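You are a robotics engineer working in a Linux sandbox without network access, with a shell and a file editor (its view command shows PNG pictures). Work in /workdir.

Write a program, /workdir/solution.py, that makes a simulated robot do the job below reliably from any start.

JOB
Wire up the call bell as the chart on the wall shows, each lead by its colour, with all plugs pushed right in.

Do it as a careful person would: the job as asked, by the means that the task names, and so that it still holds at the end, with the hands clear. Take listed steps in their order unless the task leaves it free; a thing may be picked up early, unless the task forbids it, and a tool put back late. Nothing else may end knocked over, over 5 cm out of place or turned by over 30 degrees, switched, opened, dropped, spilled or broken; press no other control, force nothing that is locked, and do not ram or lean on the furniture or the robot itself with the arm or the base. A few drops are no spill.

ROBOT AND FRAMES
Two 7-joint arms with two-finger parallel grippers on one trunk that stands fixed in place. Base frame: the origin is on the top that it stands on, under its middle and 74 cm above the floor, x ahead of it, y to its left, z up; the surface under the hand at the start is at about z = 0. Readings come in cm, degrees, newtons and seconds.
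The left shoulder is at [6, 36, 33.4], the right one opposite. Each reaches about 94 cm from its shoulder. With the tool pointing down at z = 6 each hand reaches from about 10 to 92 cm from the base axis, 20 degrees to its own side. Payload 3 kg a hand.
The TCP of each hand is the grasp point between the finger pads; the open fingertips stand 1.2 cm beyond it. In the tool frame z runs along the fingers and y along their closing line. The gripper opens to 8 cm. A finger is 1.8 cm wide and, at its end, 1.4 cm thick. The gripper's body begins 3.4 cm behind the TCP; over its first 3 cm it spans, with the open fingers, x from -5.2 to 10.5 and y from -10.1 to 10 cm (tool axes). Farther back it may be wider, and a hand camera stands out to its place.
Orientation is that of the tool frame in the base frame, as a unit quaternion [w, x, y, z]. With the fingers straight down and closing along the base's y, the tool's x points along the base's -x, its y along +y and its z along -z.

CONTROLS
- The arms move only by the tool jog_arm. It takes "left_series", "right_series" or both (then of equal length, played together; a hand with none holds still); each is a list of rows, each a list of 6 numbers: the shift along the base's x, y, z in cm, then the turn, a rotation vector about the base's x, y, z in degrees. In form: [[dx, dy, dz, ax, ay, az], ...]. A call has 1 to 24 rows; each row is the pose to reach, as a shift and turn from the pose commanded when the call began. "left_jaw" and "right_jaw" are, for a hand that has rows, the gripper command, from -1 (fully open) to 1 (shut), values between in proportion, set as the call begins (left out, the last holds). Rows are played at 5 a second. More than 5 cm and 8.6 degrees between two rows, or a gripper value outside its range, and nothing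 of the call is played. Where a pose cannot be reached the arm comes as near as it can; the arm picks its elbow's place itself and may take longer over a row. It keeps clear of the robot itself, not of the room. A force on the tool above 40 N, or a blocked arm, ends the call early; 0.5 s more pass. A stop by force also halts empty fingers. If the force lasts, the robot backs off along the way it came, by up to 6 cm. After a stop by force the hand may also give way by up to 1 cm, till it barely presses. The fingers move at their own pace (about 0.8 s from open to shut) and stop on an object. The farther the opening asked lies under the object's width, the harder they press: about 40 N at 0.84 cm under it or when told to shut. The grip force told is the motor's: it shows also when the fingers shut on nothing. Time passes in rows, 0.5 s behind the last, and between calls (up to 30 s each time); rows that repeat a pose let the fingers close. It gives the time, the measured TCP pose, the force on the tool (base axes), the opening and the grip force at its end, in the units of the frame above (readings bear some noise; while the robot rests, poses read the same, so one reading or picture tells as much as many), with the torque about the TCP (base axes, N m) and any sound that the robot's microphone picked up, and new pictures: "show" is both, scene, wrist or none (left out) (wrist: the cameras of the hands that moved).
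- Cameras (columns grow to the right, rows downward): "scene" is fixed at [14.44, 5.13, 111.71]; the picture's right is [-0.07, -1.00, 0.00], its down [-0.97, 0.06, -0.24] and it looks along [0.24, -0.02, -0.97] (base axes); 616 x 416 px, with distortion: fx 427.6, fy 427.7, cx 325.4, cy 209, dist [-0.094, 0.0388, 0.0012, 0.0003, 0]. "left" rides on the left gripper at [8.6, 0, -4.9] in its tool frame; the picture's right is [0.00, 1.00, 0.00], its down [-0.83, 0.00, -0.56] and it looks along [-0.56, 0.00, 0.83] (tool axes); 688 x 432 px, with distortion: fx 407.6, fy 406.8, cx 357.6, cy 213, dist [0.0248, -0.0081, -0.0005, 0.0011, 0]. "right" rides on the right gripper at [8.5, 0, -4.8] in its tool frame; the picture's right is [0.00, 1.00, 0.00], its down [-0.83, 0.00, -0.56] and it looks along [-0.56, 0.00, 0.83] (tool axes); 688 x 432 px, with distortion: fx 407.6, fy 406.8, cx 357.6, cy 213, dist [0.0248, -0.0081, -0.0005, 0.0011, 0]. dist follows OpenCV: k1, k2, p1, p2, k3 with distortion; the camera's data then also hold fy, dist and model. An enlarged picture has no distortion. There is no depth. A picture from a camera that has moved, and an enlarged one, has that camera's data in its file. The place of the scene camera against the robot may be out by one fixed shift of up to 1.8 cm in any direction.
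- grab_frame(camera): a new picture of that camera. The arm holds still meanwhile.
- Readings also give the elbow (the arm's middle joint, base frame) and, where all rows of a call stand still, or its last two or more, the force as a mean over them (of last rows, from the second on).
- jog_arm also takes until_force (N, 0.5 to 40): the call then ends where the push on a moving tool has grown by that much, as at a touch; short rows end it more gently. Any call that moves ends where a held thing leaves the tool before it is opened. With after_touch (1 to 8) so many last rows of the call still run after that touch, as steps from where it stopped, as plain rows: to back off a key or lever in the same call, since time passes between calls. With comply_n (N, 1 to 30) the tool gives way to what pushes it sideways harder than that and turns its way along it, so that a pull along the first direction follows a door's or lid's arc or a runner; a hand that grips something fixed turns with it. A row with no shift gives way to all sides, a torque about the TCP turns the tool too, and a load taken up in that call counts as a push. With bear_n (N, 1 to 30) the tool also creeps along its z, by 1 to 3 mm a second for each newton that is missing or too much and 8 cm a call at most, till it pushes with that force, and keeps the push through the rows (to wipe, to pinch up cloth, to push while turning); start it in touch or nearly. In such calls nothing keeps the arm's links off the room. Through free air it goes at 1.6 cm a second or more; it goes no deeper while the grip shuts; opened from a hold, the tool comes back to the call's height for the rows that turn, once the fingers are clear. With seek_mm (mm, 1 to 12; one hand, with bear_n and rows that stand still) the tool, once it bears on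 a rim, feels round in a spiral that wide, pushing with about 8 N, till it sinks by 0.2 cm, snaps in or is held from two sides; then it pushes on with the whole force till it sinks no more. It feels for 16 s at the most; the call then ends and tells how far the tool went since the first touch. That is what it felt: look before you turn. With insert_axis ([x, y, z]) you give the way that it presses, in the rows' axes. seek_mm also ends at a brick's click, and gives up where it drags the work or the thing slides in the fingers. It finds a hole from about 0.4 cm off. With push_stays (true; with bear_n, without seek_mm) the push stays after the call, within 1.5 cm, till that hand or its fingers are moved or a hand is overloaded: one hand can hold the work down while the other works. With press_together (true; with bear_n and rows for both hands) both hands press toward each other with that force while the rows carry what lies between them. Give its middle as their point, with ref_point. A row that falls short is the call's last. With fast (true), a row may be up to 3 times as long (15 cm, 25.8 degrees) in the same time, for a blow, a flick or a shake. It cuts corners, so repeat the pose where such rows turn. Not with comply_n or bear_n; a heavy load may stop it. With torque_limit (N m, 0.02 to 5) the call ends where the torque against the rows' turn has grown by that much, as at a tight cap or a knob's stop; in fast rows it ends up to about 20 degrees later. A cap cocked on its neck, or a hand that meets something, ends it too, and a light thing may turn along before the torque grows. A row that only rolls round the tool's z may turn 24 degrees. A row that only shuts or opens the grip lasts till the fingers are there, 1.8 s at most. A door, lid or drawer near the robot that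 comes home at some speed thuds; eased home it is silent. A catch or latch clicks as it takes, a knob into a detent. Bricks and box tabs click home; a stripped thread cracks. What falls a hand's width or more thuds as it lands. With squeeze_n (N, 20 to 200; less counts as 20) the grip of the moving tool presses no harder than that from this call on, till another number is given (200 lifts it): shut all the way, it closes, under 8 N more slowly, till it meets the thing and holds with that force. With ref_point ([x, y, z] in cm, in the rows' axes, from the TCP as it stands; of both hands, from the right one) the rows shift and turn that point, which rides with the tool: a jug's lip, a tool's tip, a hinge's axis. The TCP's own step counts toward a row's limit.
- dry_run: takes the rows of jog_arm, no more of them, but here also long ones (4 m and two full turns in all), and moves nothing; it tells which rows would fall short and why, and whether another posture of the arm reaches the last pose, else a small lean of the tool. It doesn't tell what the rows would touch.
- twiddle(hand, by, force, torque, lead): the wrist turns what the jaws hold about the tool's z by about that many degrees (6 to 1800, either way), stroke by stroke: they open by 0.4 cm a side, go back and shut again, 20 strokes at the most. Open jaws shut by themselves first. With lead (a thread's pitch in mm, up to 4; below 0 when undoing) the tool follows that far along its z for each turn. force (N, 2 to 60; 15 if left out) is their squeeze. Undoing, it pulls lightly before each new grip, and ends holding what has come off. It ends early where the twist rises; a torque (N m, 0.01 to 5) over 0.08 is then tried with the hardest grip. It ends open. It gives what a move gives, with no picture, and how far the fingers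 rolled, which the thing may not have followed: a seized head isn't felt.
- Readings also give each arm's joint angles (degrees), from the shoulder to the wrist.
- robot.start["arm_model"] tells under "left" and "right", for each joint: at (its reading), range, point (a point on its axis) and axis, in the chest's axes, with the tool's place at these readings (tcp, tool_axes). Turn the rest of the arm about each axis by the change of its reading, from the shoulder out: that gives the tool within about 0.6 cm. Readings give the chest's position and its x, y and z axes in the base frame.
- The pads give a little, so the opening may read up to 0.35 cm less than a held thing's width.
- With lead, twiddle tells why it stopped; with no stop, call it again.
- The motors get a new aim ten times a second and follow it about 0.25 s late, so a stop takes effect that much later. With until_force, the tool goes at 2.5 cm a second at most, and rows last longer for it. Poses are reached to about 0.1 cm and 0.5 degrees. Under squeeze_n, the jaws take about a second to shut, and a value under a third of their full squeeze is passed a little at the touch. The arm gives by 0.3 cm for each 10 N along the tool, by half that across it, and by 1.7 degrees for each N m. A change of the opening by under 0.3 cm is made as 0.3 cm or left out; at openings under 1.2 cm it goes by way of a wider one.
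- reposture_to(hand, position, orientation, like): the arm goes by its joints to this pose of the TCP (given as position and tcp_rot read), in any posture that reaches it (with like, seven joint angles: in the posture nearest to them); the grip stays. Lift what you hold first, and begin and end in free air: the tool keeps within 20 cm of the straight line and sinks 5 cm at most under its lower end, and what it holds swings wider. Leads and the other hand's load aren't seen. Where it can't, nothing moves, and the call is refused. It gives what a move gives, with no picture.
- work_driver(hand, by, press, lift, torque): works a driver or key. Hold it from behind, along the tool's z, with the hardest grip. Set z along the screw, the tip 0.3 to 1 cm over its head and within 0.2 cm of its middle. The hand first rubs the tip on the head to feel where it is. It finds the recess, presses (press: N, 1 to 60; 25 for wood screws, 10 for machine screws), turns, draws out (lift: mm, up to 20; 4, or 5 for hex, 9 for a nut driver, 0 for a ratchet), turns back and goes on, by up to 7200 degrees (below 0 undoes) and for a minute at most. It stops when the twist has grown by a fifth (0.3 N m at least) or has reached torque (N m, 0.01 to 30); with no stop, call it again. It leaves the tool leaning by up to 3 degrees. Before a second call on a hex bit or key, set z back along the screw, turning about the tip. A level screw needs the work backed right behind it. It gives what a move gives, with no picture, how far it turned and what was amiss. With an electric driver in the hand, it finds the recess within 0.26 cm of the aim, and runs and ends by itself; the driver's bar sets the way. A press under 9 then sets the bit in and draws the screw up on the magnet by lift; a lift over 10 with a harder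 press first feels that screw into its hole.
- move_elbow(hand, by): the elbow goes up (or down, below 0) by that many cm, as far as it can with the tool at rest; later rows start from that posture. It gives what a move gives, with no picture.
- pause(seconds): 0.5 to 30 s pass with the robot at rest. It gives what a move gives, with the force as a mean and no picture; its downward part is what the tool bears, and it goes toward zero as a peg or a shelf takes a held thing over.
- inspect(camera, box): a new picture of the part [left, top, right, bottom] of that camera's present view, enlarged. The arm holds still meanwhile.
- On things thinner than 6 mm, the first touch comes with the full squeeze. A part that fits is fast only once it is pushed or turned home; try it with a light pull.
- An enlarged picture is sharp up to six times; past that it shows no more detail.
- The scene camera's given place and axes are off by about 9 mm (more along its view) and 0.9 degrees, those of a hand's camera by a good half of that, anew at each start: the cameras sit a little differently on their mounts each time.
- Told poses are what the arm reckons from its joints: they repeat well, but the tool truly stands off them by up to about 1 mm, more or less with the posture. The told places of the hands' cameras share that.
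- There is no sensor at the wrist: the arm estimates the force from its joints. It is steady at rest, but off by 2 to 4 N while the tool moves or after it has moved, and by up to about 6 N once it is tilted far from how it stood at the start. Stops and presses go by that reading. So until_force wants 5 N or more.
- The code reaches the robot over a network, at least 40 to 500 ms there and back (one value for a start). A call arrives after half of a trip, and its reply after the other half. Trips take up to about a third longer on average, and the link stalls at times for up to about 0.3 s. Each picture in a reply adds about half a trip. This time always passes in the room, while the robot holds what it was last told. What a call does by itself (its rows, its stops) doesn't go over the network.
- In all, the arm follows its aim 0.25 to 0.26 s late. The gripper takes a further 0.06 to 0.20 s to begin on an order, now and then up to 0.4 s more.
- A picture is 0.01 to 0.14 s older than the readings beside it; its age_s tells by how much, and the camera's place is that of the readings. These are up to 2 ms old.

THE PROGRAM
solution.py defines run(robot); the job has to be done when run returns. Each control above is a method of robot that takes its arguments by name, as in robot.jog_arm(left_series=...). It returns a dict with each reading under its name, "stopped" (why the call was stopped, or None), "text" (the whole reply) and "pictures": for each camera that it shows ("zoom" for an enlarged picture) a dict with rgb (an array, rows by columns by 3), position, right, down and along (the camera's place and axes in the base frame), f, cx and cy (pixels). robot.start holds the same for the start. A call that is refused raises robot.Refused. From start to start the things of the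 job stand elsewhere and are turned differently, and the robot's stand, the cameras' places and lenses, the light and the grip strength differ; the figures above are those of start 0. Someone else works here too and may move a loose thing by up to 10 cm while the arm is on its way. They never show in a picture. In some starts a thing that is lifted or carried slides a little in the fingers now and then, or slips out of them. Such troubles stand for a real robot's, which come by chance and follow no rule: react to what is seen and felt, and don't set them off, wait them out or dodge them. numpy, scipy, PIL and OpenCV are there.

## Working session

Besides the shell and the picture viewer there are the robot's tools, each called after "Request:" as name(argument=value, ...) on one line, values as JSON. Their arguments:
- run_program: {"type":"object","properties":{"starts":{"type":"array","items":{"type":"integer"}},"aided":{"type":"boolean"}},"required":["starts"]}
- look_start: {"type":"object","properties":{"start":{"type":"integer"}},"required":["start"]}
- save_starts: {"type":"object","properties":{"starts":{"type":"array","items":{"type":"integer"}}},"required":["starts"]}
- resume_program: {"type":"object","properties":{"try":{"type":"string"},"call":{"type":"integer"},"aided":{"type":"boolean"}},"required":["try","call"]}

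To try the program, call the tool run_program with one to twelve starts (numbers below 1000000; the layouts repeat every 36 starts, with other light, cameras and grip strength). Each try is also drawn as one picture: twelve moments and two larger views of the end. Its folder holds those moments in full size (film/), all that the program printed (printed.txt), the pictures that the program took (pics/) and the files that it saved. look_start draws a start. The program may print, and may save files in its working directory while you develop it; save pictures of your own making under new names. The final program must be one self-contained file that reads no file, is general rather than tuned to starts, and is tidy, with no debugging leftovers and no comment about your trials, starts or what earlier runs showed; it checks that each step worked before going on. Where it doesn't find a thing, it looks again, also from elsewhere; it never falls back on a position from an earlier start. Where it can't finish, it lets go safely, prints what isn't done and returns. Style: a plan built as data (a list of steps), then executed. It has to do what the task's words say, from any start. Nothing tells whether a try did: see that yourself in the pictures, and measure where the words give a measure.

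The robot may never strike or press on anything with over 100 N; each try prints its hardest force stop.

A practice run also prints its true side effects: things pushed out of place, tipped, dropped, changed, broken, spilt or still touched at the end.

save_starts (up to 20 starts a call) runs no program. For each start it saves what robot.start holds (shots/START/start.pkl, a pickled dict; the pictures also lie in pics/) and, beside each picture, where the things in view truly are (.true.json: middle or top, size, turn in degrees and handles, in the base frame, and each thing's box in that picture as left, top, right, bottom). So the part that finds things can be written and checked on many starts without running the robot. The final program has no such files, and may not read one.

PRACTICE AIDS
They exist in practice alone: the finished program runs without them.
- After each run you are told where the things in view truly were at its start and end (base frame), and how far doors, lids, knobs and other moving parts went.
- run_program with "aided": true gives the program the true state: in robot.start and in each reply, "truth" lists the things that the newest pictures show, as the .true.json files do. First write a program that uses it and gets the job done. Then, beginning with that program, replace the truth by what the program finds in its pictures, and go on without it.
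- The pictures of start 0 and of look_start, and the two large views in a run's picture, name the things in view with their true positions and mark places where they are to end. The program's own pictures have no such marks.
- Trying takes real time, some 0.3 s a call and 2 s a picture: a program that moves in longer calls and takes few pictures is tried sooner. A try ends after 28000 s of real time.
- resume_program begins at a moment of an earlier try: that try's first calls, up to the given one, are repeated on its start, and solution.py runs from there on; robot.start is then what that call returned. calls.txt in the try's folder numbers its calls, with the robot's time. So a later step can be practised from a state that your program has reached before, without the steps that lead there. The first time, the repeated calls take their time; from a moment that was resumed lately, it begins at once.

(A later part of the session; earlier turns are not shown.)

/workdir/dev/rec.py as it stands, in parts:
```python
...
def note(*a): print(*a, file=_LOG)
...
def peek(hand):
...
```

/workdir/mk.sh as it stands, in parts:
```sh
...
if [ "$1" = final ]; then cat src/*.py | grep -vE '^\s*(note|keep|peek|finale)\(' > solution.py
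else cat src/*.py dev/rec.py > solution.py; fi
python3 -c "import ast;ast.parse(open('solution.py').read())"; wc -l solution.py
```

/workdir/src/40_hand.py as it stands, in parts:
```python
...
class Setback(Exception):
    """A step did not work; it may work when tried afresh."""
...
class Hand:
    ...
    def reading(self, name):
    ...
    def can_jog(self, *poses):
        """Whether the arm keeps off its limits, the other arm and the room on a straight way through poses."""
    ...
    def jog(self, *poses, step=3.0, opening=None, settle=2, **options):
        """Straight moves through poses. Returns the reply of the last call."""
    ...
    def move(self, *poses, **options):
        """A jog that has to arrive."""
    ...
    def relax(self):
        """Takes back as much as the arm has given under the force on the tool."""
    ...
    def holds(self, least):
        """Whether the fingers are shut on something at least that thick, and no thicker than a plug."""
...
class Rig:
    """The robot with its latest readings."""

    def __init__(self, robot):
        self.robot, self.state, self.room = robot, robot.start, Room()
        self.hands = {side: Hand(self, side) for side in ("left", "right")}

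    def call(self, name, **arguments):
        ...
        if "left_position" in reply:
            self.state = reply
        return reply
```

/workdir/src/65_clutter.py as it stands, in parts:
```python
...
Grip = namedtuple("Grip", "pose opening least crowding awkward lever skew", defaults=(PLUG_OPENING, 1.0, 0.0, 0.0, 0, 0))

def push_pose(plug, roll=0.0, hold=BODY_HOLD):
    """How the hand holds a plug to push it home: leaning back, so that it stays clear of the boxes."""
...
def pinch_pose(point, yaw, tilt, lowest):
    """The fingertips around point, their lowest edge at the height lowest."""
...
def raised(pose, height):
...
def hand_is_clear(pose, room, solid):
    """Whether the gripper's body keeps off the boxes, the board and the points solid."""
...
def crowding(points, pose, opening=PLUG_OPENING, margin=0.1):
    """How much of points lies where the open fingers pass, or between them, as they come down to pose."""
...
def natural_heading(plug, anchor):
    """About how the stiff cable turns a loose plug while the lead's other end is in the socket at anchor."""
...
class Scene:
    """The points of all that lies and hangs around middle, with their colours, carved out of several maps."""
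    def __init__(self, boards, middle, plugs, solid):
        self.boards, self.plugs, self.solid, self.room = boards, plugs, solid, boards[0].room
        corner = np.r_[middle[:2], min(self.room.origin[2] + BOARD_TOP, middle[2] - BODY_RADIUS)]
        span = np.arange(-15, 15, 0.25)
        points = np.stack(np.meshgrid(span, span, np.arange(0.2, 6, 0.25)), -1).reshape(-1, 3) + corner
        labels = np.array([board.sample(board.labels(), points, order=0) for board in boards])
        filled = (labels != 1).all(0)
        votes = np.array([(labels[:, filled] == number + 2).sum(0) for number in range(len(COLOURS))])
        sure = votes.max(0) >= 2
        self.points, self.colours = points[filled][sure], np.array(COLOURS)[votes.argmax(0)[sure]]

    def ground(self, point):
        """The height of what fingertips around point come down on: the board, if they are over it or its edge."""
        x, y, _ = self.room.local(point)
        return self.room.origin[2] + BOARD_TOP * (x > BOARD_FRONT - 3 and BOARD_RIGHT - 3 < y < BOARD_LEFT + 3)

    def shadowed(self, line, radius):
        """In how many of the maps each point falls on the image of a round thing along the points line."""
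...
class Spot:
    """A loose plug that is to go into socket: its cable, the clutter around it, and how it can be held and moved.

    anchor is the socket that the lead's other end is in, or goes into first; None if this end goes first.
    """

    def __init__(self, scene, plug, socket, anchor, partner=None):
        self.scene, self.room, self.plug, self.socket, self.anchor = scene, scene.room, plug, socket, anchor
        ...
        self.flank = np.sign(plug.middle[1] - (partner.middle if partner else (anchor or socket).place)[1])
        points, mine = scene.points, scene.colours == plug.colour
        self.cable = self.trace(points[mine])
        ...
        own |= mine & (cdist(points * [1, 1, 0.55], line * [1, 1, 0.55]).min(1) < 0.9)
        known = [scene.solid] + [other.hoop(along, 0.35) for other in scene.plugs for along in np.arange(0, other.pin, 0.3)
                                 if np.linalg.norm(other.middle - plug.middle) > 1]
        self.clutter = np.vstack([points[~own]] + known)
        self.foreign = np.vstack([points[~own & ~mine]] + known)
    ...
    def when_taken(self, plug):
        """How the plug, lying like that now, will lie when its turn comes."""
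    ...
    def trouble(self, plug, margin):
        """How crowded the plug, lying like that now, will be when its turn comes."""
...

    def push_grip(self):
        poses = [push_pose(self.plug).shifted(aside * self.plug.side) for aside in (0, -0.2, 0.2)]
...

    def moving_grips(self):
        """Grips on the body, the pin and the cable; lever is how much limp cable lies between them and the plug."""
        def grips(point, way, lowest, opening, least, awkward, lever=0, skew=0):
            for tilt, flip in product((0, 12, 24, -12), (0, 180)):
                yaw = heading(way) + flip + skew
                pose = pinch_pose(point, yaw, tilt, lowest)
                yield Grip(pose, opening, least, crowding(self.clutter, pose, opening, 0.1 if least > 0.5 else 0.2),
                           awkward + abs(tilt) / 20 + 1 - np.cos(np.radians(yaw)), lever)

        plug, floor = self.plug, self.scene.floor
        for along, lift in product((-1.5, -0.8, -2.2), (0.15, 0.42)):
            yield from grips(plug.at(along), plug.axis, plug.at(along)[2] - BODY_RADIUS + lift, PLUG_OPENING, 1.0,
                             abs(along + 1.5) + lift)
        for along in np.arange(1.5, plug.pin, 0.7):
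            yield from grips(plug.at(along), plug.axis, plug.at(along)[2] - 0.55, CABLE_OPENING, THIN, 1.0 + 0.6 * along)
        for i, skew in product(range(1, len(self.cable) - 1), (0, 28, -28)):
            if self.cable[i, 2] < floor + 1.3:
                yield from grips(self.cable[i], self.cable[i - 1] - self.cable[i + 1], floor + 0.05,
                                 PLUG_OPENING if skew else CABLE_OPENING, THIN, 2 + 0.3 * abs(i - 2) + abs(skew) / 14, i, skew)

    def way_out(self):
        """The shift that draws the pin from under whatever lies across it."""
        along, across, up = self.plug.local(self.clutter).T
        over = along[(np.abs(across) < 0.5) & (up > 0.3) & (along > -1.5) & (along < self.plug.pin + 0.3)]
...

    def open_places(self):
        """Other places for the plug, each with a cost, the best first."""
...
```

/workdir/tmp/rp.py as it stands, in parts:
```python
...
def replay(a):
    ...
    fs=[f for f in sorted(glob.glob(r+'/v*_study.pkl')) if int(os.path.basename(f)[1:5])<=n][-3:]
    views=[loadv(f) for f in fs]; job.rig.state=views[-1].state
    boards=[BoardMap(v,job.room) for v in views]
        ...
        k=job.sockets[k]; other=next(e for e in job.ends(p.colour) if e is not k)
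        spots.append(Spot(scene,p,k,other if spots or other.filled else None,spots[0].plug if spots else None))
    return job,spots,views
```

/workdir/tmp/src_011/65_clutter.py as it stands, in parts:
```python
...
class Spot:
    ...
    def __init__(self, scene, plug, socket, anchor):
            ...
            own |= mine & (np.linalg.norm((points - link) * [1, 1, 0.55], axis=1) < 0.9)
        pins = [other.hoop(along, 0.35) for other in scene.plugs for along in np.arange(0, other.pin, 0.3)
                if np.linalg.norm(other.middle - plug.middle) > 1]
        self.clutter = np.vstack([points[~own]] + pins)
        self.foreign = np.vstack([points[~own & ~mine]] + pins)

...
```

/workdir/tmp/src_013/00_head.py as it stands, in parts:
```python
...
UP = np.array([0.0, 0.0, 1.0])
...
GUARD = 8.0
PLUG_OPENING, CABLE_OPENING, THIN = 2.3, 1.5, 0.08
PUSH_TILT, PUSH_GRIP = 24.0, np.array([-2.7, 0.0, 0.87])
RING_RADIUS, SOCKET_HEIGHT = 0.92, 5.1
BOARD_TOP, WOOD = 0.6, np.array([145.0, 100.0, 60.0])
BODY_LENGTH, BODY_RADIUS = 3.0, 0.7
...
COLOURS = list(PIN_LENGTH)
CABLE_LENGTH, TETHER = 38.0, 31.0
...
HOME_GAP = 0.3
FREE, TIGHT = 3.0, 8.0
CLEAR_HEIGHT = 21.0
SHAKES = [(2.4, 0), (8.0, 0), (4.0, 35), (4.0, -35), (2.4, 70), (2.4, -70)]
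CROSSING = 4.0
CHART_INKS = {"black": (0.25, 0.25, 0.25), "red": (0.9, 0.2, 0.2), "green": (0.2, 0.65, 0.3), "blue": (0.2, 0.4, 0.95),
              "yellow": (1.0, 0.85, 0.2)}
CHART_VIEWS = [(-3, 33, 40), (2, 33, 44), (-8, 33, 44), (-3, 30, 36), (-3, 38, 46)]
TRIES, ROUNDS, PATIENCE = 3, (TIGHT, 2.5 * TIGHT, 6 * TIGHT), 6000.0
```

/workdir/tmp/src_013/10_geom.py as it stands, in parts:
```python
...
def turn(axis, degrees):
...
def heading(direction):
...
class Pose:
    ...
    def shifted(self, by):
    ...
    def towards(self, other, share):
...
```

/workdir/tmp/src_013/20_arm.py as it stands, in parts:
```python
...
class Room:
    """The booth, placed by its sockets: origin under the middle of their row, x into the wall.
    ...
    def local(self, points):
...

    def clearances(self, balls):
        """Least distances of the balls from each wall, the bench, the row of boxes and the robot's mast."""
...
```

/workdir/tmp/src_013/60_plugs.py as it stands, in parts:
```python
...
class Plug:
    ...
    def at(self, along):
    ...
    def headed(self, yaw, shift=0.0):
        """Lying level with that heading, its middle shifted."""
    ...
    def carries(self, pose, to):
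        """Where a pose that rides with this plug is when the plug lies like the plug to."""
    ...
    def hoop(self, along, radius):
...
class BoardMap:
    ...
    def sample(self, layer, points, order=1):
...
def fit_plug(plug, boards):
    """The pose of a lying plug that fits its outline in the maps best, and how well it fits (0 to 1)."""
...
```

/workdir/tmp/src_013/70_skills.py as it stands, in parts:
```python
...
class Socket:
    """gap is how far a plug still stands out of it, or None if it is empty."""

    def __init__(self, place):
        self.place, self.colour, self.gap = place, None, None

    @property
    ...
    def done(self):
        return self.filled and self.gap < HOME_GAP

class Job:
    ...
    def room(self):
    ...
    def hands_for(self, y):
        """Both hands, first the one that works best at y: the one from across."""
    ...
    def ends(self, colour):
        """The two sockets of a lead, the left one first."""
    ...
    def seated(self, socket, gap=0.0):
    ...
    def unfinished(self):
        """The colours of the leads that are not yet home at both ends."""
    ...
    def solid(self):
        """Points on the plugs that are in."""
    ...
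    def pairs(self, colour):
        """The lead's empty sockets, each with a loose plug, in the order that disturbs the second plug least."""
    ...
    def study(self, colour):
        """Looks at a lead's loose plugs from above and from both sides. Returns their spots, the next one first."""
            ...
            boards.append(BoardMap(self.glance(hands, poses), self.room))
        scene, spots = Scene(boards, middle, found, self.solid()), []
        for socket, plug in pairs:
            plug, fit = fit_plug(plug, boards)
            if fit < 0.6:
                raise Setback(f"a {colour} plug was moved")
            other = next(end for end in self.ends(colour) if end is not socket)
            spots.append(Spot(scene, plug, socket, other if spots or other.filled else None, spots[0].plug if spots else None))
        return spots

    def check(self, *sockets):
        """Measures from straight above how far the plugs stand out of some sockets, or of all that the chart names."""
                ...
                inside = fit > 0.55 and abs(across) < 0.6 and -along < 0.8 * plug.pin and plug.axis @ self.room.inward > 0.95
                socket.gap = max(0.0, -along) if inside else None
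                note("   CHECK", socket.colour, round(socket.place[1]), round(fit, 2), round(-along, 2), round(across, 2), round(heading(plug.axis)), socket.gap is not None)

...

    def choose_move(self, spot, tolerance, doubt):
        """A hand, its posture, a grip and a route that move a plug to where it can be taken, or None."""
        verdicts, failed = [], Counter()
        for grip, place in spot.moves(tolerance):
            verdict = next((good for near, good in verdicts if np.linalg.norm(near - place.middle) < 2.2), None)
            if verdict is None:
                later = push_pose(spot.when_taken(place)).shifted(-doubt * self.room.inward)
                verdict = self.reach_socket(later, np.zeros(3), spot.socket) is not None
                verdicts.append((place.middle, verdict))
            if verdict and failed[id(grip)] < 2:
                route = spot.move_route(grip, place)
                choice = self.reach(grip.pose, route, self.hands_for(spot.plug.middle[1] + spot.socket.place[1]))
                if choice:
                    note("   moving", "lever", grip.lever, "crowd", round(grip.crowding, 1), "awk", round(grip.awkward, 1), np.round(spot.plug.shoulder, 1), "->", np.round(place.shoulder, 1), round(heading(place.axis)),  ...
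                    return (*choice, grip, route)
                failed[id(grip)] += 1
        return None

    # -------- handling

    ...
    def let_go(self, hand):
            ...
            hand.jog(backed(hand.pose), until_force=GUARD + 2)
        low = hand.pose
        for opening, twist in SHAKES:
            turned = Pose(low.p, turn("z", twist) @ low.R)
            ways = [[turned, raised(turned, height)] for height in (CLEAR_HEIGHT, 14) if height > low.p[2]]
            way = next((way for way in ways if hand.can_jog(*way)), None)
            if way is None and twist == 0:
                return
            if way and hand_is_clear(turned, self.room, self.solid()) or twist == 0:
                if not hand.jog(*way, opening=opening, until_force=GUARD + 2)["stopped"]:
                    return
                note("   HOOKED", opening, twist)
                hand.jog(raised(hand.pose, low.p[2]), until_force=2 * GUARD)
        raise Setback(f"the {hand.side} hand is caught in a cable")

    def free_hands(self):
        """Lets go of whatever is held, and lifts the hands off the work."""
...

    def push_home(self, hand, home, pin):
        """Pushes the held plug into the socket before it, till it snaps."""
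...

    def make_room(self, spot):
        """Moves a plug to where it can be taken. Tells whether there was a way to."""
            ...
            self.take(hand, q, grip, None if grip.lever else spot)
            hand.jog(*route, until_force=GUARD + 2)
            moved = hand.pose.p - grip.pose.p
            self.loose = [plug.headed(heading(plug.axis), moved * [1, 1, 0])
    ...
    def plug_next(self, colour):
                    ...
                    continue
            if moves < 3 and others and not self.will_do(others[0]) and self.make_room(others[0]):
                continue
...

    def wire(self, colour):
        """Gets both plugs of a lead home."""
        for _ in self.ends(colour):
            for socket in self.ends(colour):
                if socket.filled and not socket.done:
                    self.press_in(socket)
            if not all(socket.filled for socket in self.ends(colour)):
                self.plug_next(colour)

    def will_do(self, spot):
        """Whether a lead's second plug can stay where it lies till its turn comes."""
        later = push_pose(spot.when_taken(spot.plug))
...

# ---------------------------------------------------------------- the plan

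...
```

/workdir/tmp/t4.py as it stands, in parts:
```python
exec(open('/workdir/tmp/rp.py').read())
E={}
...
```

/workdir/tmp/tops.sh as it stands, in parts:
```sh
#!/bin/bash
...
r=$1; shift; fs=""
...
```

```bash
cd /workdir; tmp/tops.sh 013_start2 297 320; cp tmp/m.png tmp/m1.png; tmp/tops.sh 013_start5 216 298 395 558 595 474; python3 -c "
import cv2,numpy as np
a,b=cv2.imread('tmp/m1.png'),cv2.imread('tmp/m.png'); w=max(a.shape[1],b.shape[1])
p=lambda x:np.pad(x,((0,0),(0,w-x.shape[1]),(0,0)))
cv2.imwrite('tmp/m.png',np.vstack([p(a),p(b)]))"
```

```text
(no output)
```

View /workdir/tmp/m.png

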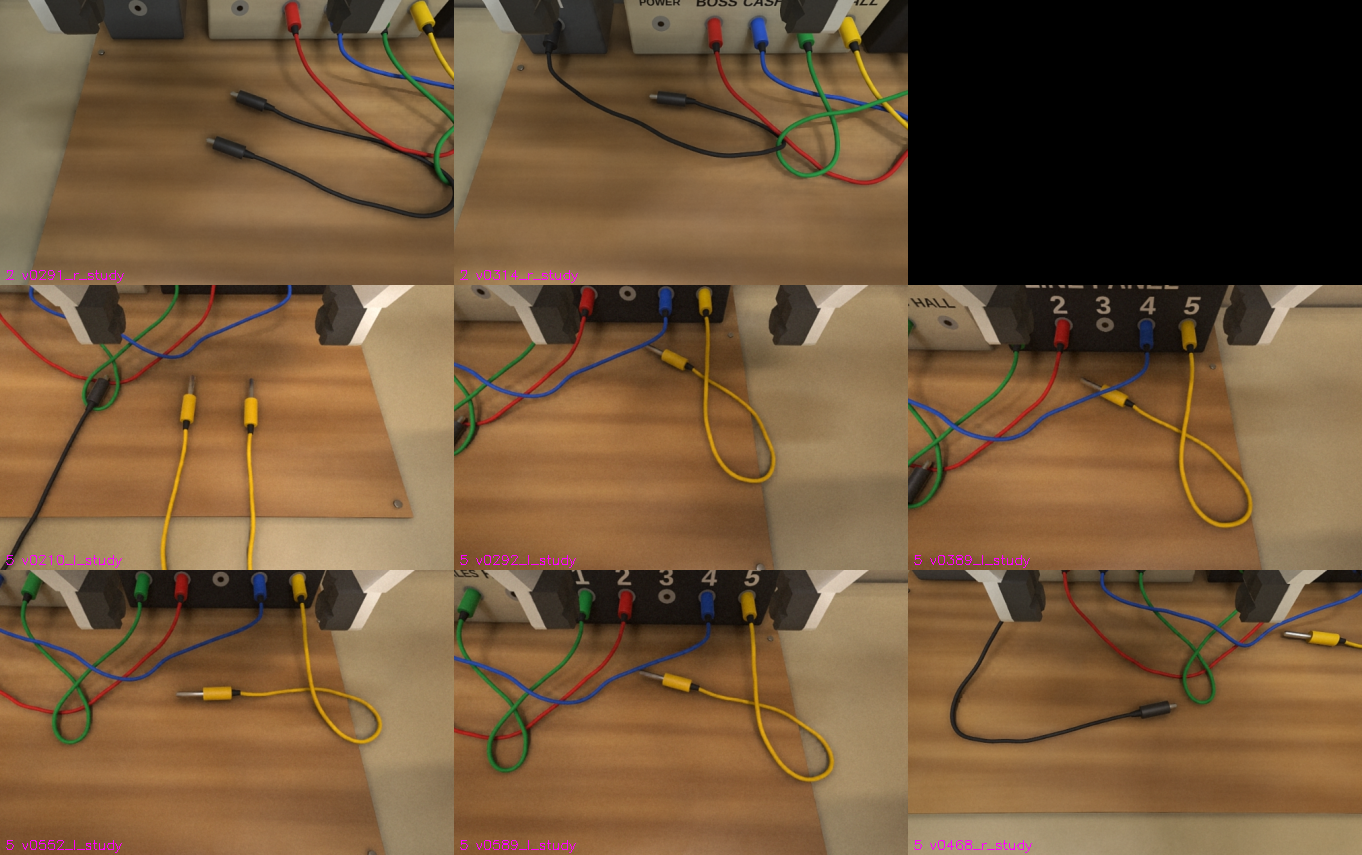

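```bash
cd /workdir; python3 - <<'EOF'
def sub(f, a, b):
    s=open(f).read(); assert s.count(a)==1, (f, a, s.count(a)); open(f,'w').write(s.replace(a,b))
def between(f, a, b, new):
    s=open(f).read(); i=s.index(a); j=s.index(b,i) if b else len(s); open(f,'w').write(s[:i]+new+s[j:])

f='src/20_arm.py'
sub(f,'''    def clearances(self, balls):''','''    def inset(self, points):
        """How far points lie inside the edges of the board; below 0 they are over the bare bench."""
        x, y, _ = self.local(points).T
        return np.min([x - BOARD_FRONT, BOARD_LEFT - y, y - BOARD_RIGHT], axis=0)

    def ground(self, points):
        return self.origin[2] + BOARD_TOP * (self.inset(points) > 0)

    def clearances(self, balls):''')

f='src/65_clutter.py'
between(f,'''        corner = np.r_[middle[:2], min(''','''    def shadowed(''','''        span = np.arange(-15, 15, 0.25)
        points = np.stack(np.meshgrid(span, span, np.arange(0.3, 6.6, 0.25)), -1).reshape(-1, 3)
        points += np.r_[middle[:2], self.room.origin[2]]
        sunk = points[:, 2] < self.room.ground(points)
        self.rim = points[sunk & (self.room.inset(points) < 0.8) & (points[:, 2] == points[:, 2].min())]
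        points = points[~sunk]
        labels = np.array([board.sample(board.labels(), points, order=0) for board in boards])
        filled = (labels != 1).all(0)
        votes = np.array([(labels[:, filled] == number + 2).sum(0) for number in range(len(COLOURS))])
        sure = votes.max(0) >= 2
        self.points, self.colours = points[filled][sure], np.array(COLOURS)[votes.argmax(0)[sure]]

''')
between(f,'''    def __init__(self, scene, plug, socket, anchor, partner=None):''','''        points, mine =''','''    def __init__(self, scene, plug, socket, anchor, partner):
        self.scene, self.room, self.plug, self.socket = scene, scene.room, plug, socket
        self.anchor, self.partner, self.tied = anchor, partner, partner is None
''')
sub(f,'''    anchor is the socket that the lead's other end is in, or goes into first; None if this end goes first.
''','''    anchor is the socket that the lead's other end is in, or goes into first; None if this end goes first.
    partner is the plug at the other end while that is loose, too.
''')
sub(f,'''        known = [scene.solid] + [other.hoop(along, 0.35) for other in scene.plugs for along in np.arange(0, other.pin, 0.3)
                                 if np.linalg.norm(other.middle - plug.middle) > 1]
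''','''        pins = [other.hoop(along, 0.35) for other in scene.plugs for along in np.arange(0, other.pin, 0.3)
                if np.linalg.norm(other.middle - plug.middle) > 1]
        known = [scene.solid, scene.rim] + pins
''')
between(f,'''    def moving_grips(self):''','''    def way_out(self):''','''    def moving_grips(self):
        """Grips on the body, the pin and the cable; lever is how much limp cable lies between them and the plug."""
        def grips(point, way, lowest, opening, least, awkward, lever=0, skew=0):
            for tilt, flip in product((0, 12, 24, -12), (0, 180)):
                yaw = heading(way) + flip + skew
                pose = pinch_pose(point, yaw, tilt, lowest)
                if hand_is_clear(pose, self.room, self.scene.solid):
                    yield Grip(pose, opening, least, crowding(self.clutter, pose, opening, 0.1 if least > 0.5 else 0.2),
                               awkward + abs(tilt) / 20 + 1 - np.cos(np.radians(yaw)), lever, skew)

        plug, cable = self.plug, self.cable
        for along, lift in product((-1.5, -0.8, -2.2), (0.15, 0.42)):
            yield from grips(plug.at(along), plug.axis, plug.at(along)[2] - BODY_RADIUS + lift, PLUG_OPENING, 1.0,
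                             abs(along + 1.5) + lift)
        for along in np.arange(1.5, plug.pin, 0.7):
            yield from grips(plug.at(along), plug.axis, plug.at(along)[2] - 0.55, CABLE_OPENING, THIN, 1.0 + 0.6 * along)
        for i, (skew, opening) in product(range(1, len(cable) - 1), CABLE_GRIPS):
            ground = self.room.ground(cable[i])
            if cable[i, 2] < ground + 1.3:
                yield from grips(cable[i], cable[i - 1] - cable[i + 1], ground + 0.05, opening, THIN,
                                 2 + 0.3 * abs(i - 2) + abs(skew) / 14, i, skew)

''')
between(f,'''    def open_places(self):''',None,'''    def relaxed(self, place):
        """How the plug comes to lie at place once it is let go, if the other end of its cable is fast."""
        flank = np.sign(self.plug.middle[1] - self.anchor.place[1])
        bent = heading(self.plug.axis) - natural_heading(self.plug, self.anchor.place)
        return place.headed(natural_heading(place, self.anchor.place) + bent * (not -65 < flank * bent < 0))

    def strain(self, place):
        """A cost for what the cable makes of place: the plug is to stay on its side of the other end, and near enough."""
        other = self.anchor.place if self.tied else self.partner.middle
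        flank, offset = np.sign(self.plug.middle[1] - other[1]), place.middle - other
        cost = 2 * max(0.0, np.linalg.norm(offset) - TETHER - 3) + 3 * max(0.0, 4.5 - flank * offset[1])
        if self.anchor is not None:
            cost += 0.5 * max(0.0, 7 - flank * (place.middle[1] - self.anchor.place[1]))
        return cost

    def open_places(self):
        """Other places for the plug, each with a cost, the best first."""
        places, now = [], heading(self.plug.axis)
        drop = self.room.origin[2] + BOARD_TOP + BODY_RADIUS - self.plug.middle[2]
        for ahead, aside in product(np.arange(-13.5, 19, 1.5), np.arange(-10.5, 11, 1.5)):
            place = self.plug.headed(0.4 * now + 2 * aside, self.room.R @ [ahead, aside, drop])
            place = self.relaxed(place) if self.tied else place
            x = self.room.local(place.middle)[0]
            if -23 < x < -6.5 and self.room.inset(place.middle) > 3 and np.hypot(ahead, aside) > 2.5:
                along, across, _ = place.local(self.clutter).T
                under = ((np.abs(across) < 1.2) & (along > -5) & (along < place.pin + 0.5)).sum()
                cost = 0.4 * np.hypot(ahead, aside) + self.strain(place) + 0.3 * max(0.0, -16 - x)
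                places.append((cost + self.trouble(place, 0.4) + 0.05 * self.trouble(place, 1.3) + 0.02 * under, place))
        return sorted(places, key=lambda entry: entry[0])

    def moves(self, tolerance):
        """Ways to move the plug, as a grip, a place and the route there, the best first."""
        grips, queue = [grip for grip in self.moving_grips() if grip.crowding < tolerance], []
        for cost, place in self.open_places()[:150]:
            ahead, aside, _ = self.plug.local(place.middle) - self.plug.local(self.plug.middle)
            limp = 0.1 * abs(aside) + 0.4 * max(0.0, ahead)
            for grip in grips:
                heappush(queue, (cost + 2 * grip.crowding + grip.awkward + grip.lever * limp, len(queue), grip, place, None))
        while queue:
            cost, number, grip, place, route = heappop(queue)
            if route:
                yield grip, place, route
            else:
                route = self.move_route(grip, place)
                heappush(queue, (cost + self.snagging(route), number, grip, place, route))

    def move_route(self, grip, place):
        """The poses that take the plug to place: in a hop, or along the board if it is held by its cable or lies under one."""
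        end = self.plug.carries(Pose(grip.pose.p, turn("z", -grip.skew) @ grip.pose.R), place)
        height = end.p[2] + (0.4 if grip.lever or self.way_out().any() else 2.0)
        return [raised(grip.pose, max(height, grip.pose.p[2] + 0.4)), raised(end, height), end.shifted(0.1 * UP)]

    def snagging(self, route):
        """A cost for the cables that the shut fingers would take along on route."""
        poses = [route[0].shifted(shift) for shift in np.linspace(0, route[1].p - route[0].p, 8)]
        return min(8.0, 0.2 * max(crowding(self.foreign, pose, 1.0) for pose in poses))
''')

f='src/00_head.py'
sub(f,'PUSH_TILT, PUSH_GRIP = 24.0, np.array([-2.7, 0.0, 0.87])','PUSH_TILT, BODY_HOLD, BOOT_HOLD = 24.0, np.array([-2.7, 0.0, 0.87]), np.array([-4.5, 0.0, 0.47])')
sub(f,'SHAKES = [(2.4, 0), (8.0, 0), (4.0, 35), (4.0, -35), (2.4, 70), (2.4, -70)]','SHAKES = [(2.4, 0, 0), (2.4, 0, 3), (4.0, -35, 3), (4.0, 35, 3), (4.0, -35, 0), (4.0, 35, 0), (2.4, 0, -3)]')
sub(f,'CROSSING = 4.0\n','''CROSSING = 4.0
LEEWAY = np.array([10, 3, 3, 3, 3, 3, 3, 15])
ARM_GIVE = 0.015
BOARD_FRONT, BOARD_LEFT, BOARD_RIGHT = -30.5, 35.5, -33.5
CABLE_GRIPS = [(0, 1.5), (28, 2.3), (-28, 2.3), (52, 3.9), (-52, 3.9), (68, 6.4), (-68, 6.4)]
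''')
sub('dev/rec.py','PUSH_GRIP','BODY_HOLD')

f='src/70_skills.py'
sub(f,'''    """gap is how far a plug still stands out of it, or None if it is empty."""

    def __init__(self, place):
        self.place, self.colour, self.gap = place, None, None
''','''    """gap is how far a plug still stands out of it, or None if it is empty; firm is whether that was pushed to its stop."""

    def __init__(self, place):
        self.place, self.colour, self.gap, self.firm = place, None, None, False
''')
sub(f,"return self.filled and self.gap < HOME_GAP","return self.filled and self.firm and self.gap < HOME_GAP")
sub(f,'''                socket.gap = max(0.0, -along) if inside else None
''','''                socket.gap, socket.firm = max(0.0, -along) if inside else None, socket.firm and inside
''')
sub(f,'''        scene, spots = Scene(boards, middle, found, self.solid()), []
        for socket, plug in pairs:
            plug, fit = fit_plug(plug, boards)
            if fit < 0.6:
                raise Setback(f"a {colour} plug was moved")
            other = next(end for end in self.ends(colour) if end is not socket)
            spots.append(Spot(scene, plug, socket, other if spots or other.filled else None, spots[0].plug if spots else None))
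        return spots
''','''        scene, spots = Scene(boards, middle, found, self.solid()), []
        for socket, rough in pairs:
            plug, fit = fit_plug(rough, boards)
            if fit < 0.6:
                raise Setback(f"a {colour} plug was moved")
            other = next(end for end in self.ends(colour) if end is not socket)
            partner = next((loose for _, loose in self.pairs(colour) if loose is not rough), None if other.filled else plug)
            spots.append(Spot(scene, plug, socket, other if spots or other.filled else None, partner))
        return spots
''')
between(f,'''    def choose_move(self, spot, tolerance, doubt):''','''    # -------- handling''','''    def choose_move(self, spot, tolerance, doubt):
        """A hand, its posture, a grip and a route that move a plug to where it can be taken, or None."""
        verdicts, failed = [], Counter()
        for grip, place, route in spot.moves(tolerance):
            verdict = next((good for near, good in verdicts if np.linalg.norm(near - place.middle) < 2.2), None)
            if verdict is None:
                later = spot.when_taken(place)
                later = later.headed(heading(later.axis) * (1 + 0.15 * doubt), -doubt * self.room.inward)
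                verdict = self.reach_socket(push_pose(later), np.zeros(3), spot.socket) is not None
                verdicts.append((place.middle, verdict))
            if verdict and failed[id(grip)] < 2:
                choice = self.reach(grip.pose, route, self.hands_for(spot.plug.middle[1] + spot.socket.place[1]))
                if choice:
                    note("   moving", "lever", grip.lever, "skew", grip.skew, "crowd", round(grip.crowding, 1), "awk", round(grip.awkward, 1), "snag", round(spot.snagging(route), 1), np.round(spot.plug.shoulder, 1), "->", np.round(place.shoulder, 1), round(heading(place.axis)), "trouble", round(spot.trouble(place, 0.1), 1))
                    return (*choice, grip, route)
                failed[id(grip)] += 1
        return None

''')
between(f,'''        low = hand.pose
        for opening, twist in SHAKES:''','''    def free_hands(self):''','''        low = hand.pose
        for opening, twist, ahead in SHAKES:
            slack = Pose(low.p + ahead * self.room.inward, turn("z", twist) @ low.R)
            ways = [[slack, raised(slack, height)] for height in (CLEAR_HEIGHT, 14) if height > low.p[2]]
            way = next((way for way in ways if hand.can_jog(*way)), None)
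            if way is None and twist == ahead == 0:
                return
            if way and hand_is_clear(slack, self.room, self.solid()) or twist == ahead == 0:
                if not hand.jog(*way, opening=opening, until_force=GUARD + 2)["stopped"]:
                    return
                note("   HOOKED", opening, twist, ahead)
                hand.jog(raised(hand.pose, low.p[2]), until_force=2 * GUARD)
        raise Setback(f"the {hand.side} hand is caught in a cable")

''')
between(f,'''    def push_home(self, hand, home, pin):''','''    def make_room(self, spot):''','''    def enter(self, hand, home, pin):
        """Brings the held plug's pin into the socket before it, feeling for the hole if it meets the rim."""
        def depth():
            return pin - (home.p - hand.pose.p) @ self.room.inward

        hand.jog(home, step=0.3, until_force=GUARD)
        if depth() < 0.15:
            hand.jog(bear_n=14, seek_mm=5, insert_axis=self.room.inward.tolist())
        if depth() < 0.15:
            raise Setback("the pin did not find its socket")

    def push_home(self, hand, home):
        """Pushes the held plug on, giving way to the sides, till it snaps. Returns the hardest push."""
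        hardest = 0.0
        for beyond in (0.7, 1.5):
            if not self.rig.snapped:
                goal = hand.pose.shifted(((home.p - hand.pose.p) @ self.room.inward + beyond) * self.room.inward)
                stopped = hand.jog(goal, step=0.2, until_force=FULL_PUSH, comply_n=3)["stopped"]
                hardest = max(hardest, FULL_PUSH if stopped else -hand.reading("force") @ self.room.inward)
                hand.relax()
        return hardest

    def plug_in(self, spot, grip, hand, q, roll):
        held, socket = self.take(hand, q, grip, spot), spot.socket
        route, home = self.carry_route(held, spot.way_out(), socket, roll)
        try:
            hand.move(*route, until_force=GUARD + 2)
            peek(hand)
            if not hand.holds(1.0):
                raise Setback(f"the {socket.colour} plug slipped out")
            self.rig.snapped = False
            self.enter(hand, home, spot.plug.pin)
            self.push_home(hand, home)
        except Setback:
            self.put_back(hand, route)
            self.let_go(hand)
            self.check(socket)
            raise
        socket.gap, socket.firm = 0.0, self.rig.snapped
        if not socket.firm and spot.plug.pin < 2:
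            self.put_back(hand, route)
        self.let_go(hand)
        if not socket.firm:
            self.check(socket)
        if not socket.filled:
            raise Setback(f"the {socket.colour} plug did not stay in")
        self.loose.remove(min(self.loose, key=lambda plug: np.linalg.norm(plug.middle - spot.plug.middle)))

    def put_back(self, hand, route):
        """Draws a plug that is still held off the boxes, unless it is fast in its socket, and lays it down where it was."""
        if hand.holds(THIN):
            hand.aim = hand.pose
            out = hand.pose.shifted(min(0.0, (route[-1].p - hand.pose.p) @ self.room.inward) * self.room.inward)
            way = [out, raised(out, route[2].p[2]), route[2], route[1]] if out.p[2] > 4 else []
            if way and hand.can_jog(*way) and not hand.jog(out, step=0.3, until_force=GUARD)["stopped"]:
                hand.jog(*way[1:], until_force=2 * GUARD)

    def press_in(self, socket):
        """Takes a plug that stands out of its socket by its boot, and pushes it home from behind."""
        grip = Grip(push_pose(self.seated(socket, socket.gap), hold=BOOT_HOLD), least=THIN)
        home = push_pose(self.seated(socket), hold=BOOT_HOLD)
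        choice = self.reach(grip.pose, [], self.hands_for(socket.place[1]), [home])
        if choice is None:
            raise Setback(f"neither arm reaches the {socket.colour} plug in its socket")
        try:
            self.take(*choice, grip)
            self.rig.snapped = False
            socket.firm = self.push_home(choice[0], home) > FULL_PUSH - 6 or self.rig.snapped
        finally:
            self.let_go(choice[0])
            self.check(socket)
        if not socket.done:
            raise Setback(f"the {socket.colour} plug is not home")

''')
sub(f,'''            hand.jog(*route, until_force=GUARD + 2)
            moved''','''            if hand.jog(*route, until_force=GUARD + 2)["stopped"]:
                hand.jog(hand.pose.towards(route[0], 0.4), until_force=2 * GUARD)
            moved''')
sub(f,"if moves < 3 and others and not self.will_do(others[0]) and self.make_room(others[0]):","if moves < 3 and any(other.trouble(other.plug, 0.1) > TIGHT and self.make_room(other) for other in others):")
between(f,'''    def wire(self, colour):''','''# ---------------------------------------------------------------- the plan''','''    def wire(self, colour):
        """Gets both plugs of a lead home."""
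        while colour in self.unfinished():
            standing = [socket for socket in self.ends(colour) if socket.filled and not socket.done]
            if standing:
                self.press_in(standing[0])
            else:
                self.plug_next(colour)


''')
sub('src/00_head.py','ARM_GIVE = 0.015','ARM_GIVE, FULL_PUSH = 0.015, 38.0')
f='src/40_hand.py'
sub(f,'''    """The robot with its latest readings."""

    def __init__(self, robot):
        self.robot, self.state, self.room = robot, robot.start, Room()
''','''    """The robot with its latest readings; snapped is set whenever a plug is heard to snap in."""

    def __init__(self, robot):
        self.robot, self.state, self.room, self.snapped = robot, robot.start, Room(), False
''')
sub(f,'''            self.state = reply
''','''            self.state = reply
        self.snapped |= "snap" in reply["text"]
''')
sub('tmp/rp.py',"spots.append(Spot(scene,p,k,other if spots or other.filled else None,spots[0].plug if spots else None))",
"spots.append(Spot(scene,p,k,other if spots or other.filled else None,None if other.filled else max([l for l in job.loose if l.colour==p.colour],key=lambda l:np.linalg.norm(l.middle-p.middle))))")
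EOF
./mk.sh; grep -rhoE ".{60}snap.{60}" runs/013_start0/calls.txt | head -3; cat > tmp/cm.py <<'EOF'
exec(open('/workdir/tmp/rp.py').read())
for a in sys.argv[1:]:
    k=0
    if a.endswith('+'): a,k=a[:-1],1
    job,spots,views=replay(a); s=spots[k]; t=time.time()
    print(a,k,np.round(s.plug.shoulder,1),round(heading(s.plug.axis)),'push',round(s.push_grip().crowding,1),'cable',len(s.cable),'trouble',round(s.trouble(s.plug,.1),1))
    c=job.choose_move(s,FREE,1.5) or job.choose_move(s,TIGHT,0)
    print('     ',c and (c[0].side,np.round(c[2].pose.p,1),np.round(c[3][-1].p,1)),round(time.time()-t,1),'s')
EOF
python3 tmp/cm.py 013_start2:320 013_start21:171+ 013_start14:315 013_start25:193 013_start4:439 013_start5:298 013_start5:558 013_start0:121 013_start4:132 013_start29:122+
```

```text
1579 solution.py
013_start2:320 0 [44.  19.8  1.2] 82 push 1.9 cable 11 trouble 1.9Traceback (most recent call last):
  File "/workdir/tmp/cm.py", line 7, in <module>
    c=job.choose_move(s,FREE,1.5) or job.choose_move(s,TIGHT,0)
      ~~~~~~~~~~~~~~~^^^^^^^^^^^^
  File "<string>", line 1304, in choose_move
  File "<string>", line 1291, in reach_socket
  File "<string>", line 1274, in reach
  File "<string>", line 414, in best_posture
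  File "<string>", line 414, in <lambda>
  File "<string>", line 410, in merit
  File "<string>", line 315, in joints
  File "<string>", line 307, in reading
KeyError: 'right_joint angles'
```

```bash
cd /workdir; sed -i 's/; job.rig.state=views\[-1\].state//' tmp/rp.py; python3 tmp/cm.py 013_start2:320 013_start21:171+ 013_start14:315 013_start25:193 013_start4:439 013_start5:298 013_start5:558 013_start0:121 013_start4:132 013_start29:122+; python3 - <<'EOF'
import pickle,glob
d=pickle.load(open(sorted(glob.glob('/workdir/runs/013_start2/v*study.pkl'))[0],'rb')); print(list(d['state']), repr(d['state']['text'][:300]))
EOF
```

```text
013_start2:320 0 [44.  19.8  1.2] 82 push 1.9 cable 11 trouble 1.9
      None 25.8 s
013_start21:171 1 [39.4 -2.8  1.2] 17 push 149.1 cable 13 trouble 210.5
   moving lever 4 skew 0 crowd 0.0 awk 2.7 snag 0.0 [39.4 -2.8  1.2] -> [32.  -6.2  1.3] 1 trouble 0.0
      ('left', array([31.8, -5.2,  1.8]), array([24. , -6.4,  2.3])) 3.4 s
013_start14:315 0 [ 39.2 -13.3   1.2] 40 push 0.0 cable 13 trouble 0.0
   moving lever 0 skew 0 crowd 0.0 awk 1.6 snag 0.0 [ 39.2 -13.3   1.2] -> [ 42.4 -18.1   1.2] 27 trouble 0.0
      ('left', array([ 37.8, -14.5,   2.1]), array([ 40.7, -18.9,   2.2])) 8.1 s
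013_start25:193 0 [ 41.  -28.7   0.7] -47 push 0.3 cable 13 trouble 0.3
   moving lever 0 skew 0 crowd 0.0 awk 1.9 snag 0.0 [ 41.  -28.7   0.7] -> [ 42.7 -22.6   1.2] -40 trouble 0.0
      ('left', array([ 39.8, -27.4,   1.9]), array([ 41.2, -21.4,   2.5])) 3.6 s
013_start4:439 0 [ 34.5 -28.8   0.8] -63 push 0.4 cable 13 trouble 0.4
   moving lever 0 skew 0 crowd 0.0 awk 1.0 snag 0.0 [ 34.5 -28.8   0.8] -> [ 36.1 -22.7   1.3] -57 trouble 0.0
      ('left', array([ 33.8, -27.4,   1.8]), array([ 35.3, -21.4,   2.3])) 1.5 s
013_start5:298 0 [ 44.7 -20.9   1.1] 59 push 65.0 cable 13 trouble 67.1
   moving lever 5 skew 0 crowd 0.5 awk 3.9 snag 0.0 [ 44.7 -20.9   1.1] -> [ 31.7 -27.5   1.2] -31 trouble 3.6
      ('left', array([ 39.5, -28.4,   1.9]), array([ 24.2, -22.3,   2.4])) 43.9 s
013_start5:558 0 [ 37.2 -14.8   1.2] 92 push 0.0 cable 12 trouble 0.0
   moving lever 0 skew 0 crowd 0.0 awk 1.1 snag 0.0 [ 37.2 -14.8   1.2] -> [ 34.1 -27.2   1.2] -17 trouble 0.0
      ('left', array([ 37.2, -16.3,   1.8]), array([ 32.7, -26.7,   1.9])) 86.6 s
013_start0:121 0 [ 39.8 -16.    1.3] -3 push 12.3 cable 13 trouble 13.3
   moving lever 0 skew 0 crowd 0.0 awk 1.9 snag 0.2 [ 39.8 -16.    1.3] -> [ 32.3 -22.2   1.3] -13 trouble 0.0
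      ('left', array([ 41.3, -16. ,   1.9]), array([ 33.8, -22.6,   2. ])) 0.7 s
013_start4:132 0 [39.7  8.5  1.3] 63 push 7.7 cable 13 trouble 7.7
   moving lever 0 skew 0 crowd 0.0 awk 1.3 snag 0.2 [39.7  8.5  1.3] -> [31.1 15.6  1.3] 40 trouble 0.5
      ('right', array([38.9,  7. ,  2.1]), array([29.8, 14.5,  2.2])) 1.6 s
013_start29:122 1 [32.9  6.7  1.2] 0 push 1.8 cable 13 trouble 104.8
   moving lever 0 skew 0 crowd 0.9 awk 1.5 snag 0.6 [32.9  6.7  1.2] -> [38.8 -4.4  1.2] -21 trouble 0.0
      ('right', array([30.6,  6.7,  2. ]), array([36.6, -3.5,  2.1])) 8.1 s
['stopped', 'text', 'taken', 'truth'] 'taken'
```

```bash
cd /workdir; python3 - <<'EOF'
def sub(f, a, b):
    s=open(f).read(); assert s.count(a)==1, (f, a, s.count(a)); open(f,'w').write(s.replace(a,b))
def between(f, a, b, new):
    s=open(f).read(); i=s.index(a); j=s.index(b,i) if b else len(s); open(f,'w').write(s[:i]+new+s[j:])
f='src/20_arm.py'
sub(f,'''    def ground(self, points):
        return self.origin[2] + BOARD_TOP * (self.inset(points) > 0)
''','''    def ground(self, points, margin=0.0):
        return self.origin[2] + BOARD_TOP * (self.inset(points) > -margin)
''')
f='src/65_clutter.py'
sub(f,'''        sunk = points[:, 2] < self.room.ground(points)
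        self.rim = points[sunk & (self.room.inset(points) < 0.8) & (points[:, 2] == points[:, 2].min())]
        points = points[~sunk]
''','''        points = points[points[:, 2] > self.room.ground(points)]
''')
sub(f,"known = [scene.solid, scene.rim] + pins","known = [scene.solid] + pins")
between(f,'''    def push_grip(self):''','''    def moving_grips(self):''','''    def hindrance(self, pose, opening=PLUG_OPENING, margin=0.1):
        """How crowded a grip is; beside the board, its edge may be in the way as well."""
        tips = pose.p + np.array(list(product((-0.9, 0.9), (-opening / 2 - 1.4, opening / 2 + 1.4), [1.2]))) @ pose.R.T
        return crowding(self.clutter, pose, opening, margin) + 4 * TIGHT * (self.room.ground(tips, 0.4) > tips[:, 2] + 0.3).any()

    def push_grip(self):
        poses = [push_pose(self.plug).shifted(aside * self.plug.side) for aside in (0, -0.2, 0.2)]
        grips = [Grip(pose, crowding=self.hindrance(pose), awkward=0.2 * (i > 0)) for i, pose in enumerate(poses)]
        return min(grips, key=lambda grip: grip.crowding + grip.awkward)

''')
sub(f,"crowding(self.clutter, pose, opening, 0.1 if least > 0.5 else 0.2),","self.hindrance(pose, opening, 0.1 if least > 0.5 else 0.2),")
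between(f,'''    def moves(self, tolerance):''','''    def move_route(''','''    def efforts(self, grips, place):
        """Each grip with a cost for moving the plug to place by it, the best first."""
        ahead, aside, _ = self.plug.local(place.middle) - self.plug.local(self.plug.middle)
        limp = 0.1 * abs(aside) + 0.4 * max(0.0, ahead)
        return sorted(((2 * grip.crowding + grip.awkward + grip.lever * limp, grip) for grip in grips), key=lambda entry: entry[0])

''')
f='src/70_skills.py'
between(f,'''    def choose_move(self, spot, tolerance, doubt):''','''    # -------- handling''','''    def good_places(self, spot, doubt):
        """The open places from which an arm could plug the plug in, even if it lands doubt cm short; the best first."""
        verdicts = []
        for cost, place in spot.open_places()[:150]:
            good = next((good for near, good in verdicts if np.linalg.norm(near - place.middle) < 2.2), None)
            if good is None:
                later = spot.when_taken(place)
                later = later.headed(heading(later.axis) * (1 + 0.15 * doubt), -doubt * self.room.inward)
                good = self.reach_socket(push_pose(later), np.zeros(3), spot.socket) is not None
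                verdicts.append((place.middle, good))
            if good:
                yield cost, place

    def choose_move(self, spot, tolerance, doubt):
        """A hand, its posture, a grip and a route that move a plug to where it can be taken, or None."""
        grips = [grip for grip in spot.moving_grips() if grip.crowding < tolerance]
        hands = self.hands_for(spot.plug.middle[1] + spot.socket.place[1])
        best, least, failed = None, np.inf, Counter()
        for cost, place in self.good_places(spot, doubt) if grips else ():
            if cost + min(grip.awkward for grip in grips) > least:
                break
            for effort, grip in spot.efforts(grips, place):
                if cost + effort < least and failed[id(grip)] < 3:
                    route = spot.move_route(grip, place)
                    total = cost + effort + spot.snagging(route)
                    choice = total < least and self.reach(grip.pose, route, hands)
                    failed[id(grip)] += choice is None
                    if choice:
                        best, least, chosen = (*choice, grip, route), total, place
        note("   moving", *(("lever", best[2].lever, "skew", best[2].skew, "crowd", round(best[2].crowding, 1), "awk", round(best[2].awkward, 1), "snag", round(spot.snagging(best[3]), 1), np.round(spot.plug.shoulder, 1), "->", np.round(chosen.shoulder, 1), round(heading(chosen.axis)), "trouble", round(spot.trouble(chosen, 0.1), 1), "cost", round(least, 1)) if best else ("NONE", len(grips))))
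        return best

''')
EOF
python3 tmp/cm.py 013_start2:320 013_start21:171+ 013_start14:315 013_start25:193 013_start4:439 013_start5:298 013_start5:558
cat > tmp/d1.py <<'EOF'
exec(open('/workdir/tmp/rp.py').read())
job,spots,views=replay('013_start2:320'); s=spots[0]; print(s.cable)
for g in s.moving_grips():
    if g.crowding<20: print(g.lever,g.skew,round(g.crowding,1),round(g.awkward,1),g.pose.p,round(heading(-g.pose.R[:,0])), bool(job.reach(g.pose,[],job.hands)))
print([(round(c,1),p.middle,round(heading(p.axis))) for (c,p),_ in zip(job.good_places(s,1.5),range(5))])
EOF
python3 tmp/d1.py
```

```text
013_start2:320 0 [44.  19.8  1.2] 82 push 1.9 cable 11 trouble 1.9
   moving NONE 1
   moving NONE 1
      None 23.3 s
013_start21:171 1 [39.4 -2.8  1.2] 17 push 149.1 cable 13 trouble 210.5
   moving lever 4 skew 0 crowd 0.0 awk 2.7 snag 0.0 [39.4 -2.8  1.2] -> [32.  -6.2  1.3] 1 trouble 0.0 cost 7.5
      ('left', array([31.8, -5.2,  1.8]), array([24. , -6.4,  2.3])) 10.4 s
013_start14:315 0 [ 39.2 -13.3   1.2] 40 push 0.0 cable 13 trouble 0.0
   moving lever 0 skew 0 crowd 0.0 awk 1.6 snag 0.0 [ 39.2 -13.3   1.2] -> [ 42.4 -18.1   1.2] 27 trouble 0.0 cost 5.5
      ('left', array([ 37.8, -14.5,   2.1]), array([ 40.7, -18.9,   2.2])) 12.7 s
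013_start25:193 0 [ 41.  -28.7   0.7] -47 push 0.0 cable 13 trouble 0.0
   moving lever 0 skew 0 crowd 0.0 awk 1.9 snag 0.0 [ 41.  -28.7   0.7] -> [ 41.  -22.7   1.2] -47 trouble 0.0 cost 5.0
      ('left', array([ 39.8, -27.4,   1.9]), array([ 39.8, -21.3,   2.5])) 4.4 s
013_start4:439 0 [ 34.5 -28.8   0.8] -63 push 0.0 cable 13 trouble 0.0
   moving lever 0 skew 0 crowd 0.0 awk 0.7 snag 0.0 [ 34.5 -28.8   0.8] -> [ 36.1 -22.7   1.3] -57 trouble 0.0 cost 3.9
      ('left', array([ 33.8, -27.4,   1.5]), array([ 35.3, -21.4,   2. ])) 1.4 s
013_start5:298 0 [ 44.7 -20.9   1.1] 59 push 65.0 cable 13 trouble 67.1
   moving lever 5 skew 0 crowd 0.5 awk 3.9 snag 0.0 [ 44.7 -20.9   1.1] -> [ 31.7 -27.5   1.2] -31 trouble 3.6 cost 69.9
      ('left', array([ 39.5, -28.4,   1.9]), array([ 24.2, -22.3,   2.4])) 45.4 s
013_start5:558 0 [ 37.2 -14.8   1.2] 92 push 0.0 cable 12 trouble 0.0
   moving lever 0 skew 0 crowd 0.0 awk 1.1 snag 0.0 [ 37.2 -14.8   1.2] -> [ 34.1 -27.2   1.2] -17 trouble 0.0 cost 38.1
      ('left', array([ 37.2, -16.3,   1.8]), array([ 32.7, -26.7,   1.9])) 79.5 s
[[43.44 15.82  1.23]
 [43.11 14.89  1.07]
 [42.69 13.98  1.02]
 [42.38 13.03  1.  ]
 [42.09 12.08  0.96]
 [41.78 11.13  0.89]
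 [41.37 10.22  0.87]
 [40.84  9.38  0.98]
 [40.18  8.64  1.12]
 [39.38  8.06  1.32]
 [38.53  7.56  1.41]]
2 68 0.4 8.3 [42.45 14.21  2.04] -43 True
3 68 16.9 8.6 [42.13 13.24  2.04] -40 True
[(np.float64(4.0), array([34.78, 22.79,  1.23]), 42), (np.float64(4.6), array([34.78, 21.29,  1.23]), 42), (np.float64(4.6), array([33.28, 19.79,  1.23]), 36), (np.float64(4.6), array([33.28, 18.29,  1.23]), 36), (np.float64(4.7), array([33.28, 16.79,  1.23]), 36)]
```

```bash
cd /workdir; cat > tmp/d1.py <<'EOF'
exec(open('/workdir/tmp/rp.py').read())
job,spots,views=replay('013_start25:193'); s=spots[0]; pose=push_pose(s.plug)
tips = pose.p + np.array(list(product((-0.9, 0.9), (-2.55,2.55), [1.2]))) @ pose.R.T
print(job.room.origin,tips,job.room.inset(tips))
job,spots,views=replay('013_start2:320'); s=spots[0]; c=s.cable
for i in range(1,10):
  out=[]
  for skew,op in CABLE_GRIPS:
    if skew>0: continue
    for tilt in (0,24):
        yaw=heading(c[i-1]-c[i+1])+skew; p=pinch_pose(c[i],yaw,tilt,.65)
        out.append(f"{yaw:.0f}/{tilt}:{'ok' if hand_is_clear(p,job.room,job.solid()) else 'pl' if hand_is_clear(p,job.room,np.zeros((0,3))) else 'box'},{s.hindrance(p,op,.2):.0f}")
  print(i,*out)
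EOF
python3 tmp/d1.py
```

```text
[50.53  7.52 -0.06] [[ 38.24 -29.44   0.9 ]
 [ 41.96 -25.96   0.9 ]
 [ 37.1  -28.22   0.24]
 [ 40.82 -24.73   0.24]] [-3.44  0.04 -2.21  1.26]
1 68/0:box,21 68/24:box,33 40/0:box,27 40/24:pl,27 16/0:pl,30 16/24:ok,36 -0/0:ok,47 -0/24:ok,56
2 69/0:box,37 69/24:box,31 41/0:box,29 41/24:pl,32 17/0:pl,36 17/24:ok,43 1/0:ok,57 1/24:ok,61
3 72/0:box,35 72/24:box,37 44/0:box,32 44/24:pl,37 20/0:pl,43 20/24:ok,46 4/0:ok,59 4/24:ok,60
4 73/0:box,41 73/24:box,44 45/0:box,40 45/24:pl,41 21/0:pl,55 21/24:ok,49 5/0:ok,65 5/24:ok,62
5 69/0:box,46 69/24:box,49 41/0:pl,53 41/24:pl,45 17/0:ok,62 17/24:ok,55 1/0:ok,71 1/24:ok,77
6 62/0:box,50 62/24:box,48 34/0:pl,54 34/24:ok,50 10/0:ok,61 10/24:ok,65 -6/0:ok,103 -6/24:ok,120
7 53/0:box,45 53/24:pl,59 25/0:pl,48 25/24:ok,66 1/0:ok,80 1/24:ok,109 -15/0:ok,157 -15/24:ok,146
8 42/0:pl,43 42/24:pl,123 14/0:ok,64 14/24:ok,124 -10/0:ok,143 -10/24:ok,134 -26/0:ok,183 -26/24:ok,196
9 33/0:pl,106 33/24:ok,196 5/0:ok,142 5/24:ok,164 -19/0:ok,144 -19/24:ok,180 -35/0:pl,261 -35/24:ok,273
```

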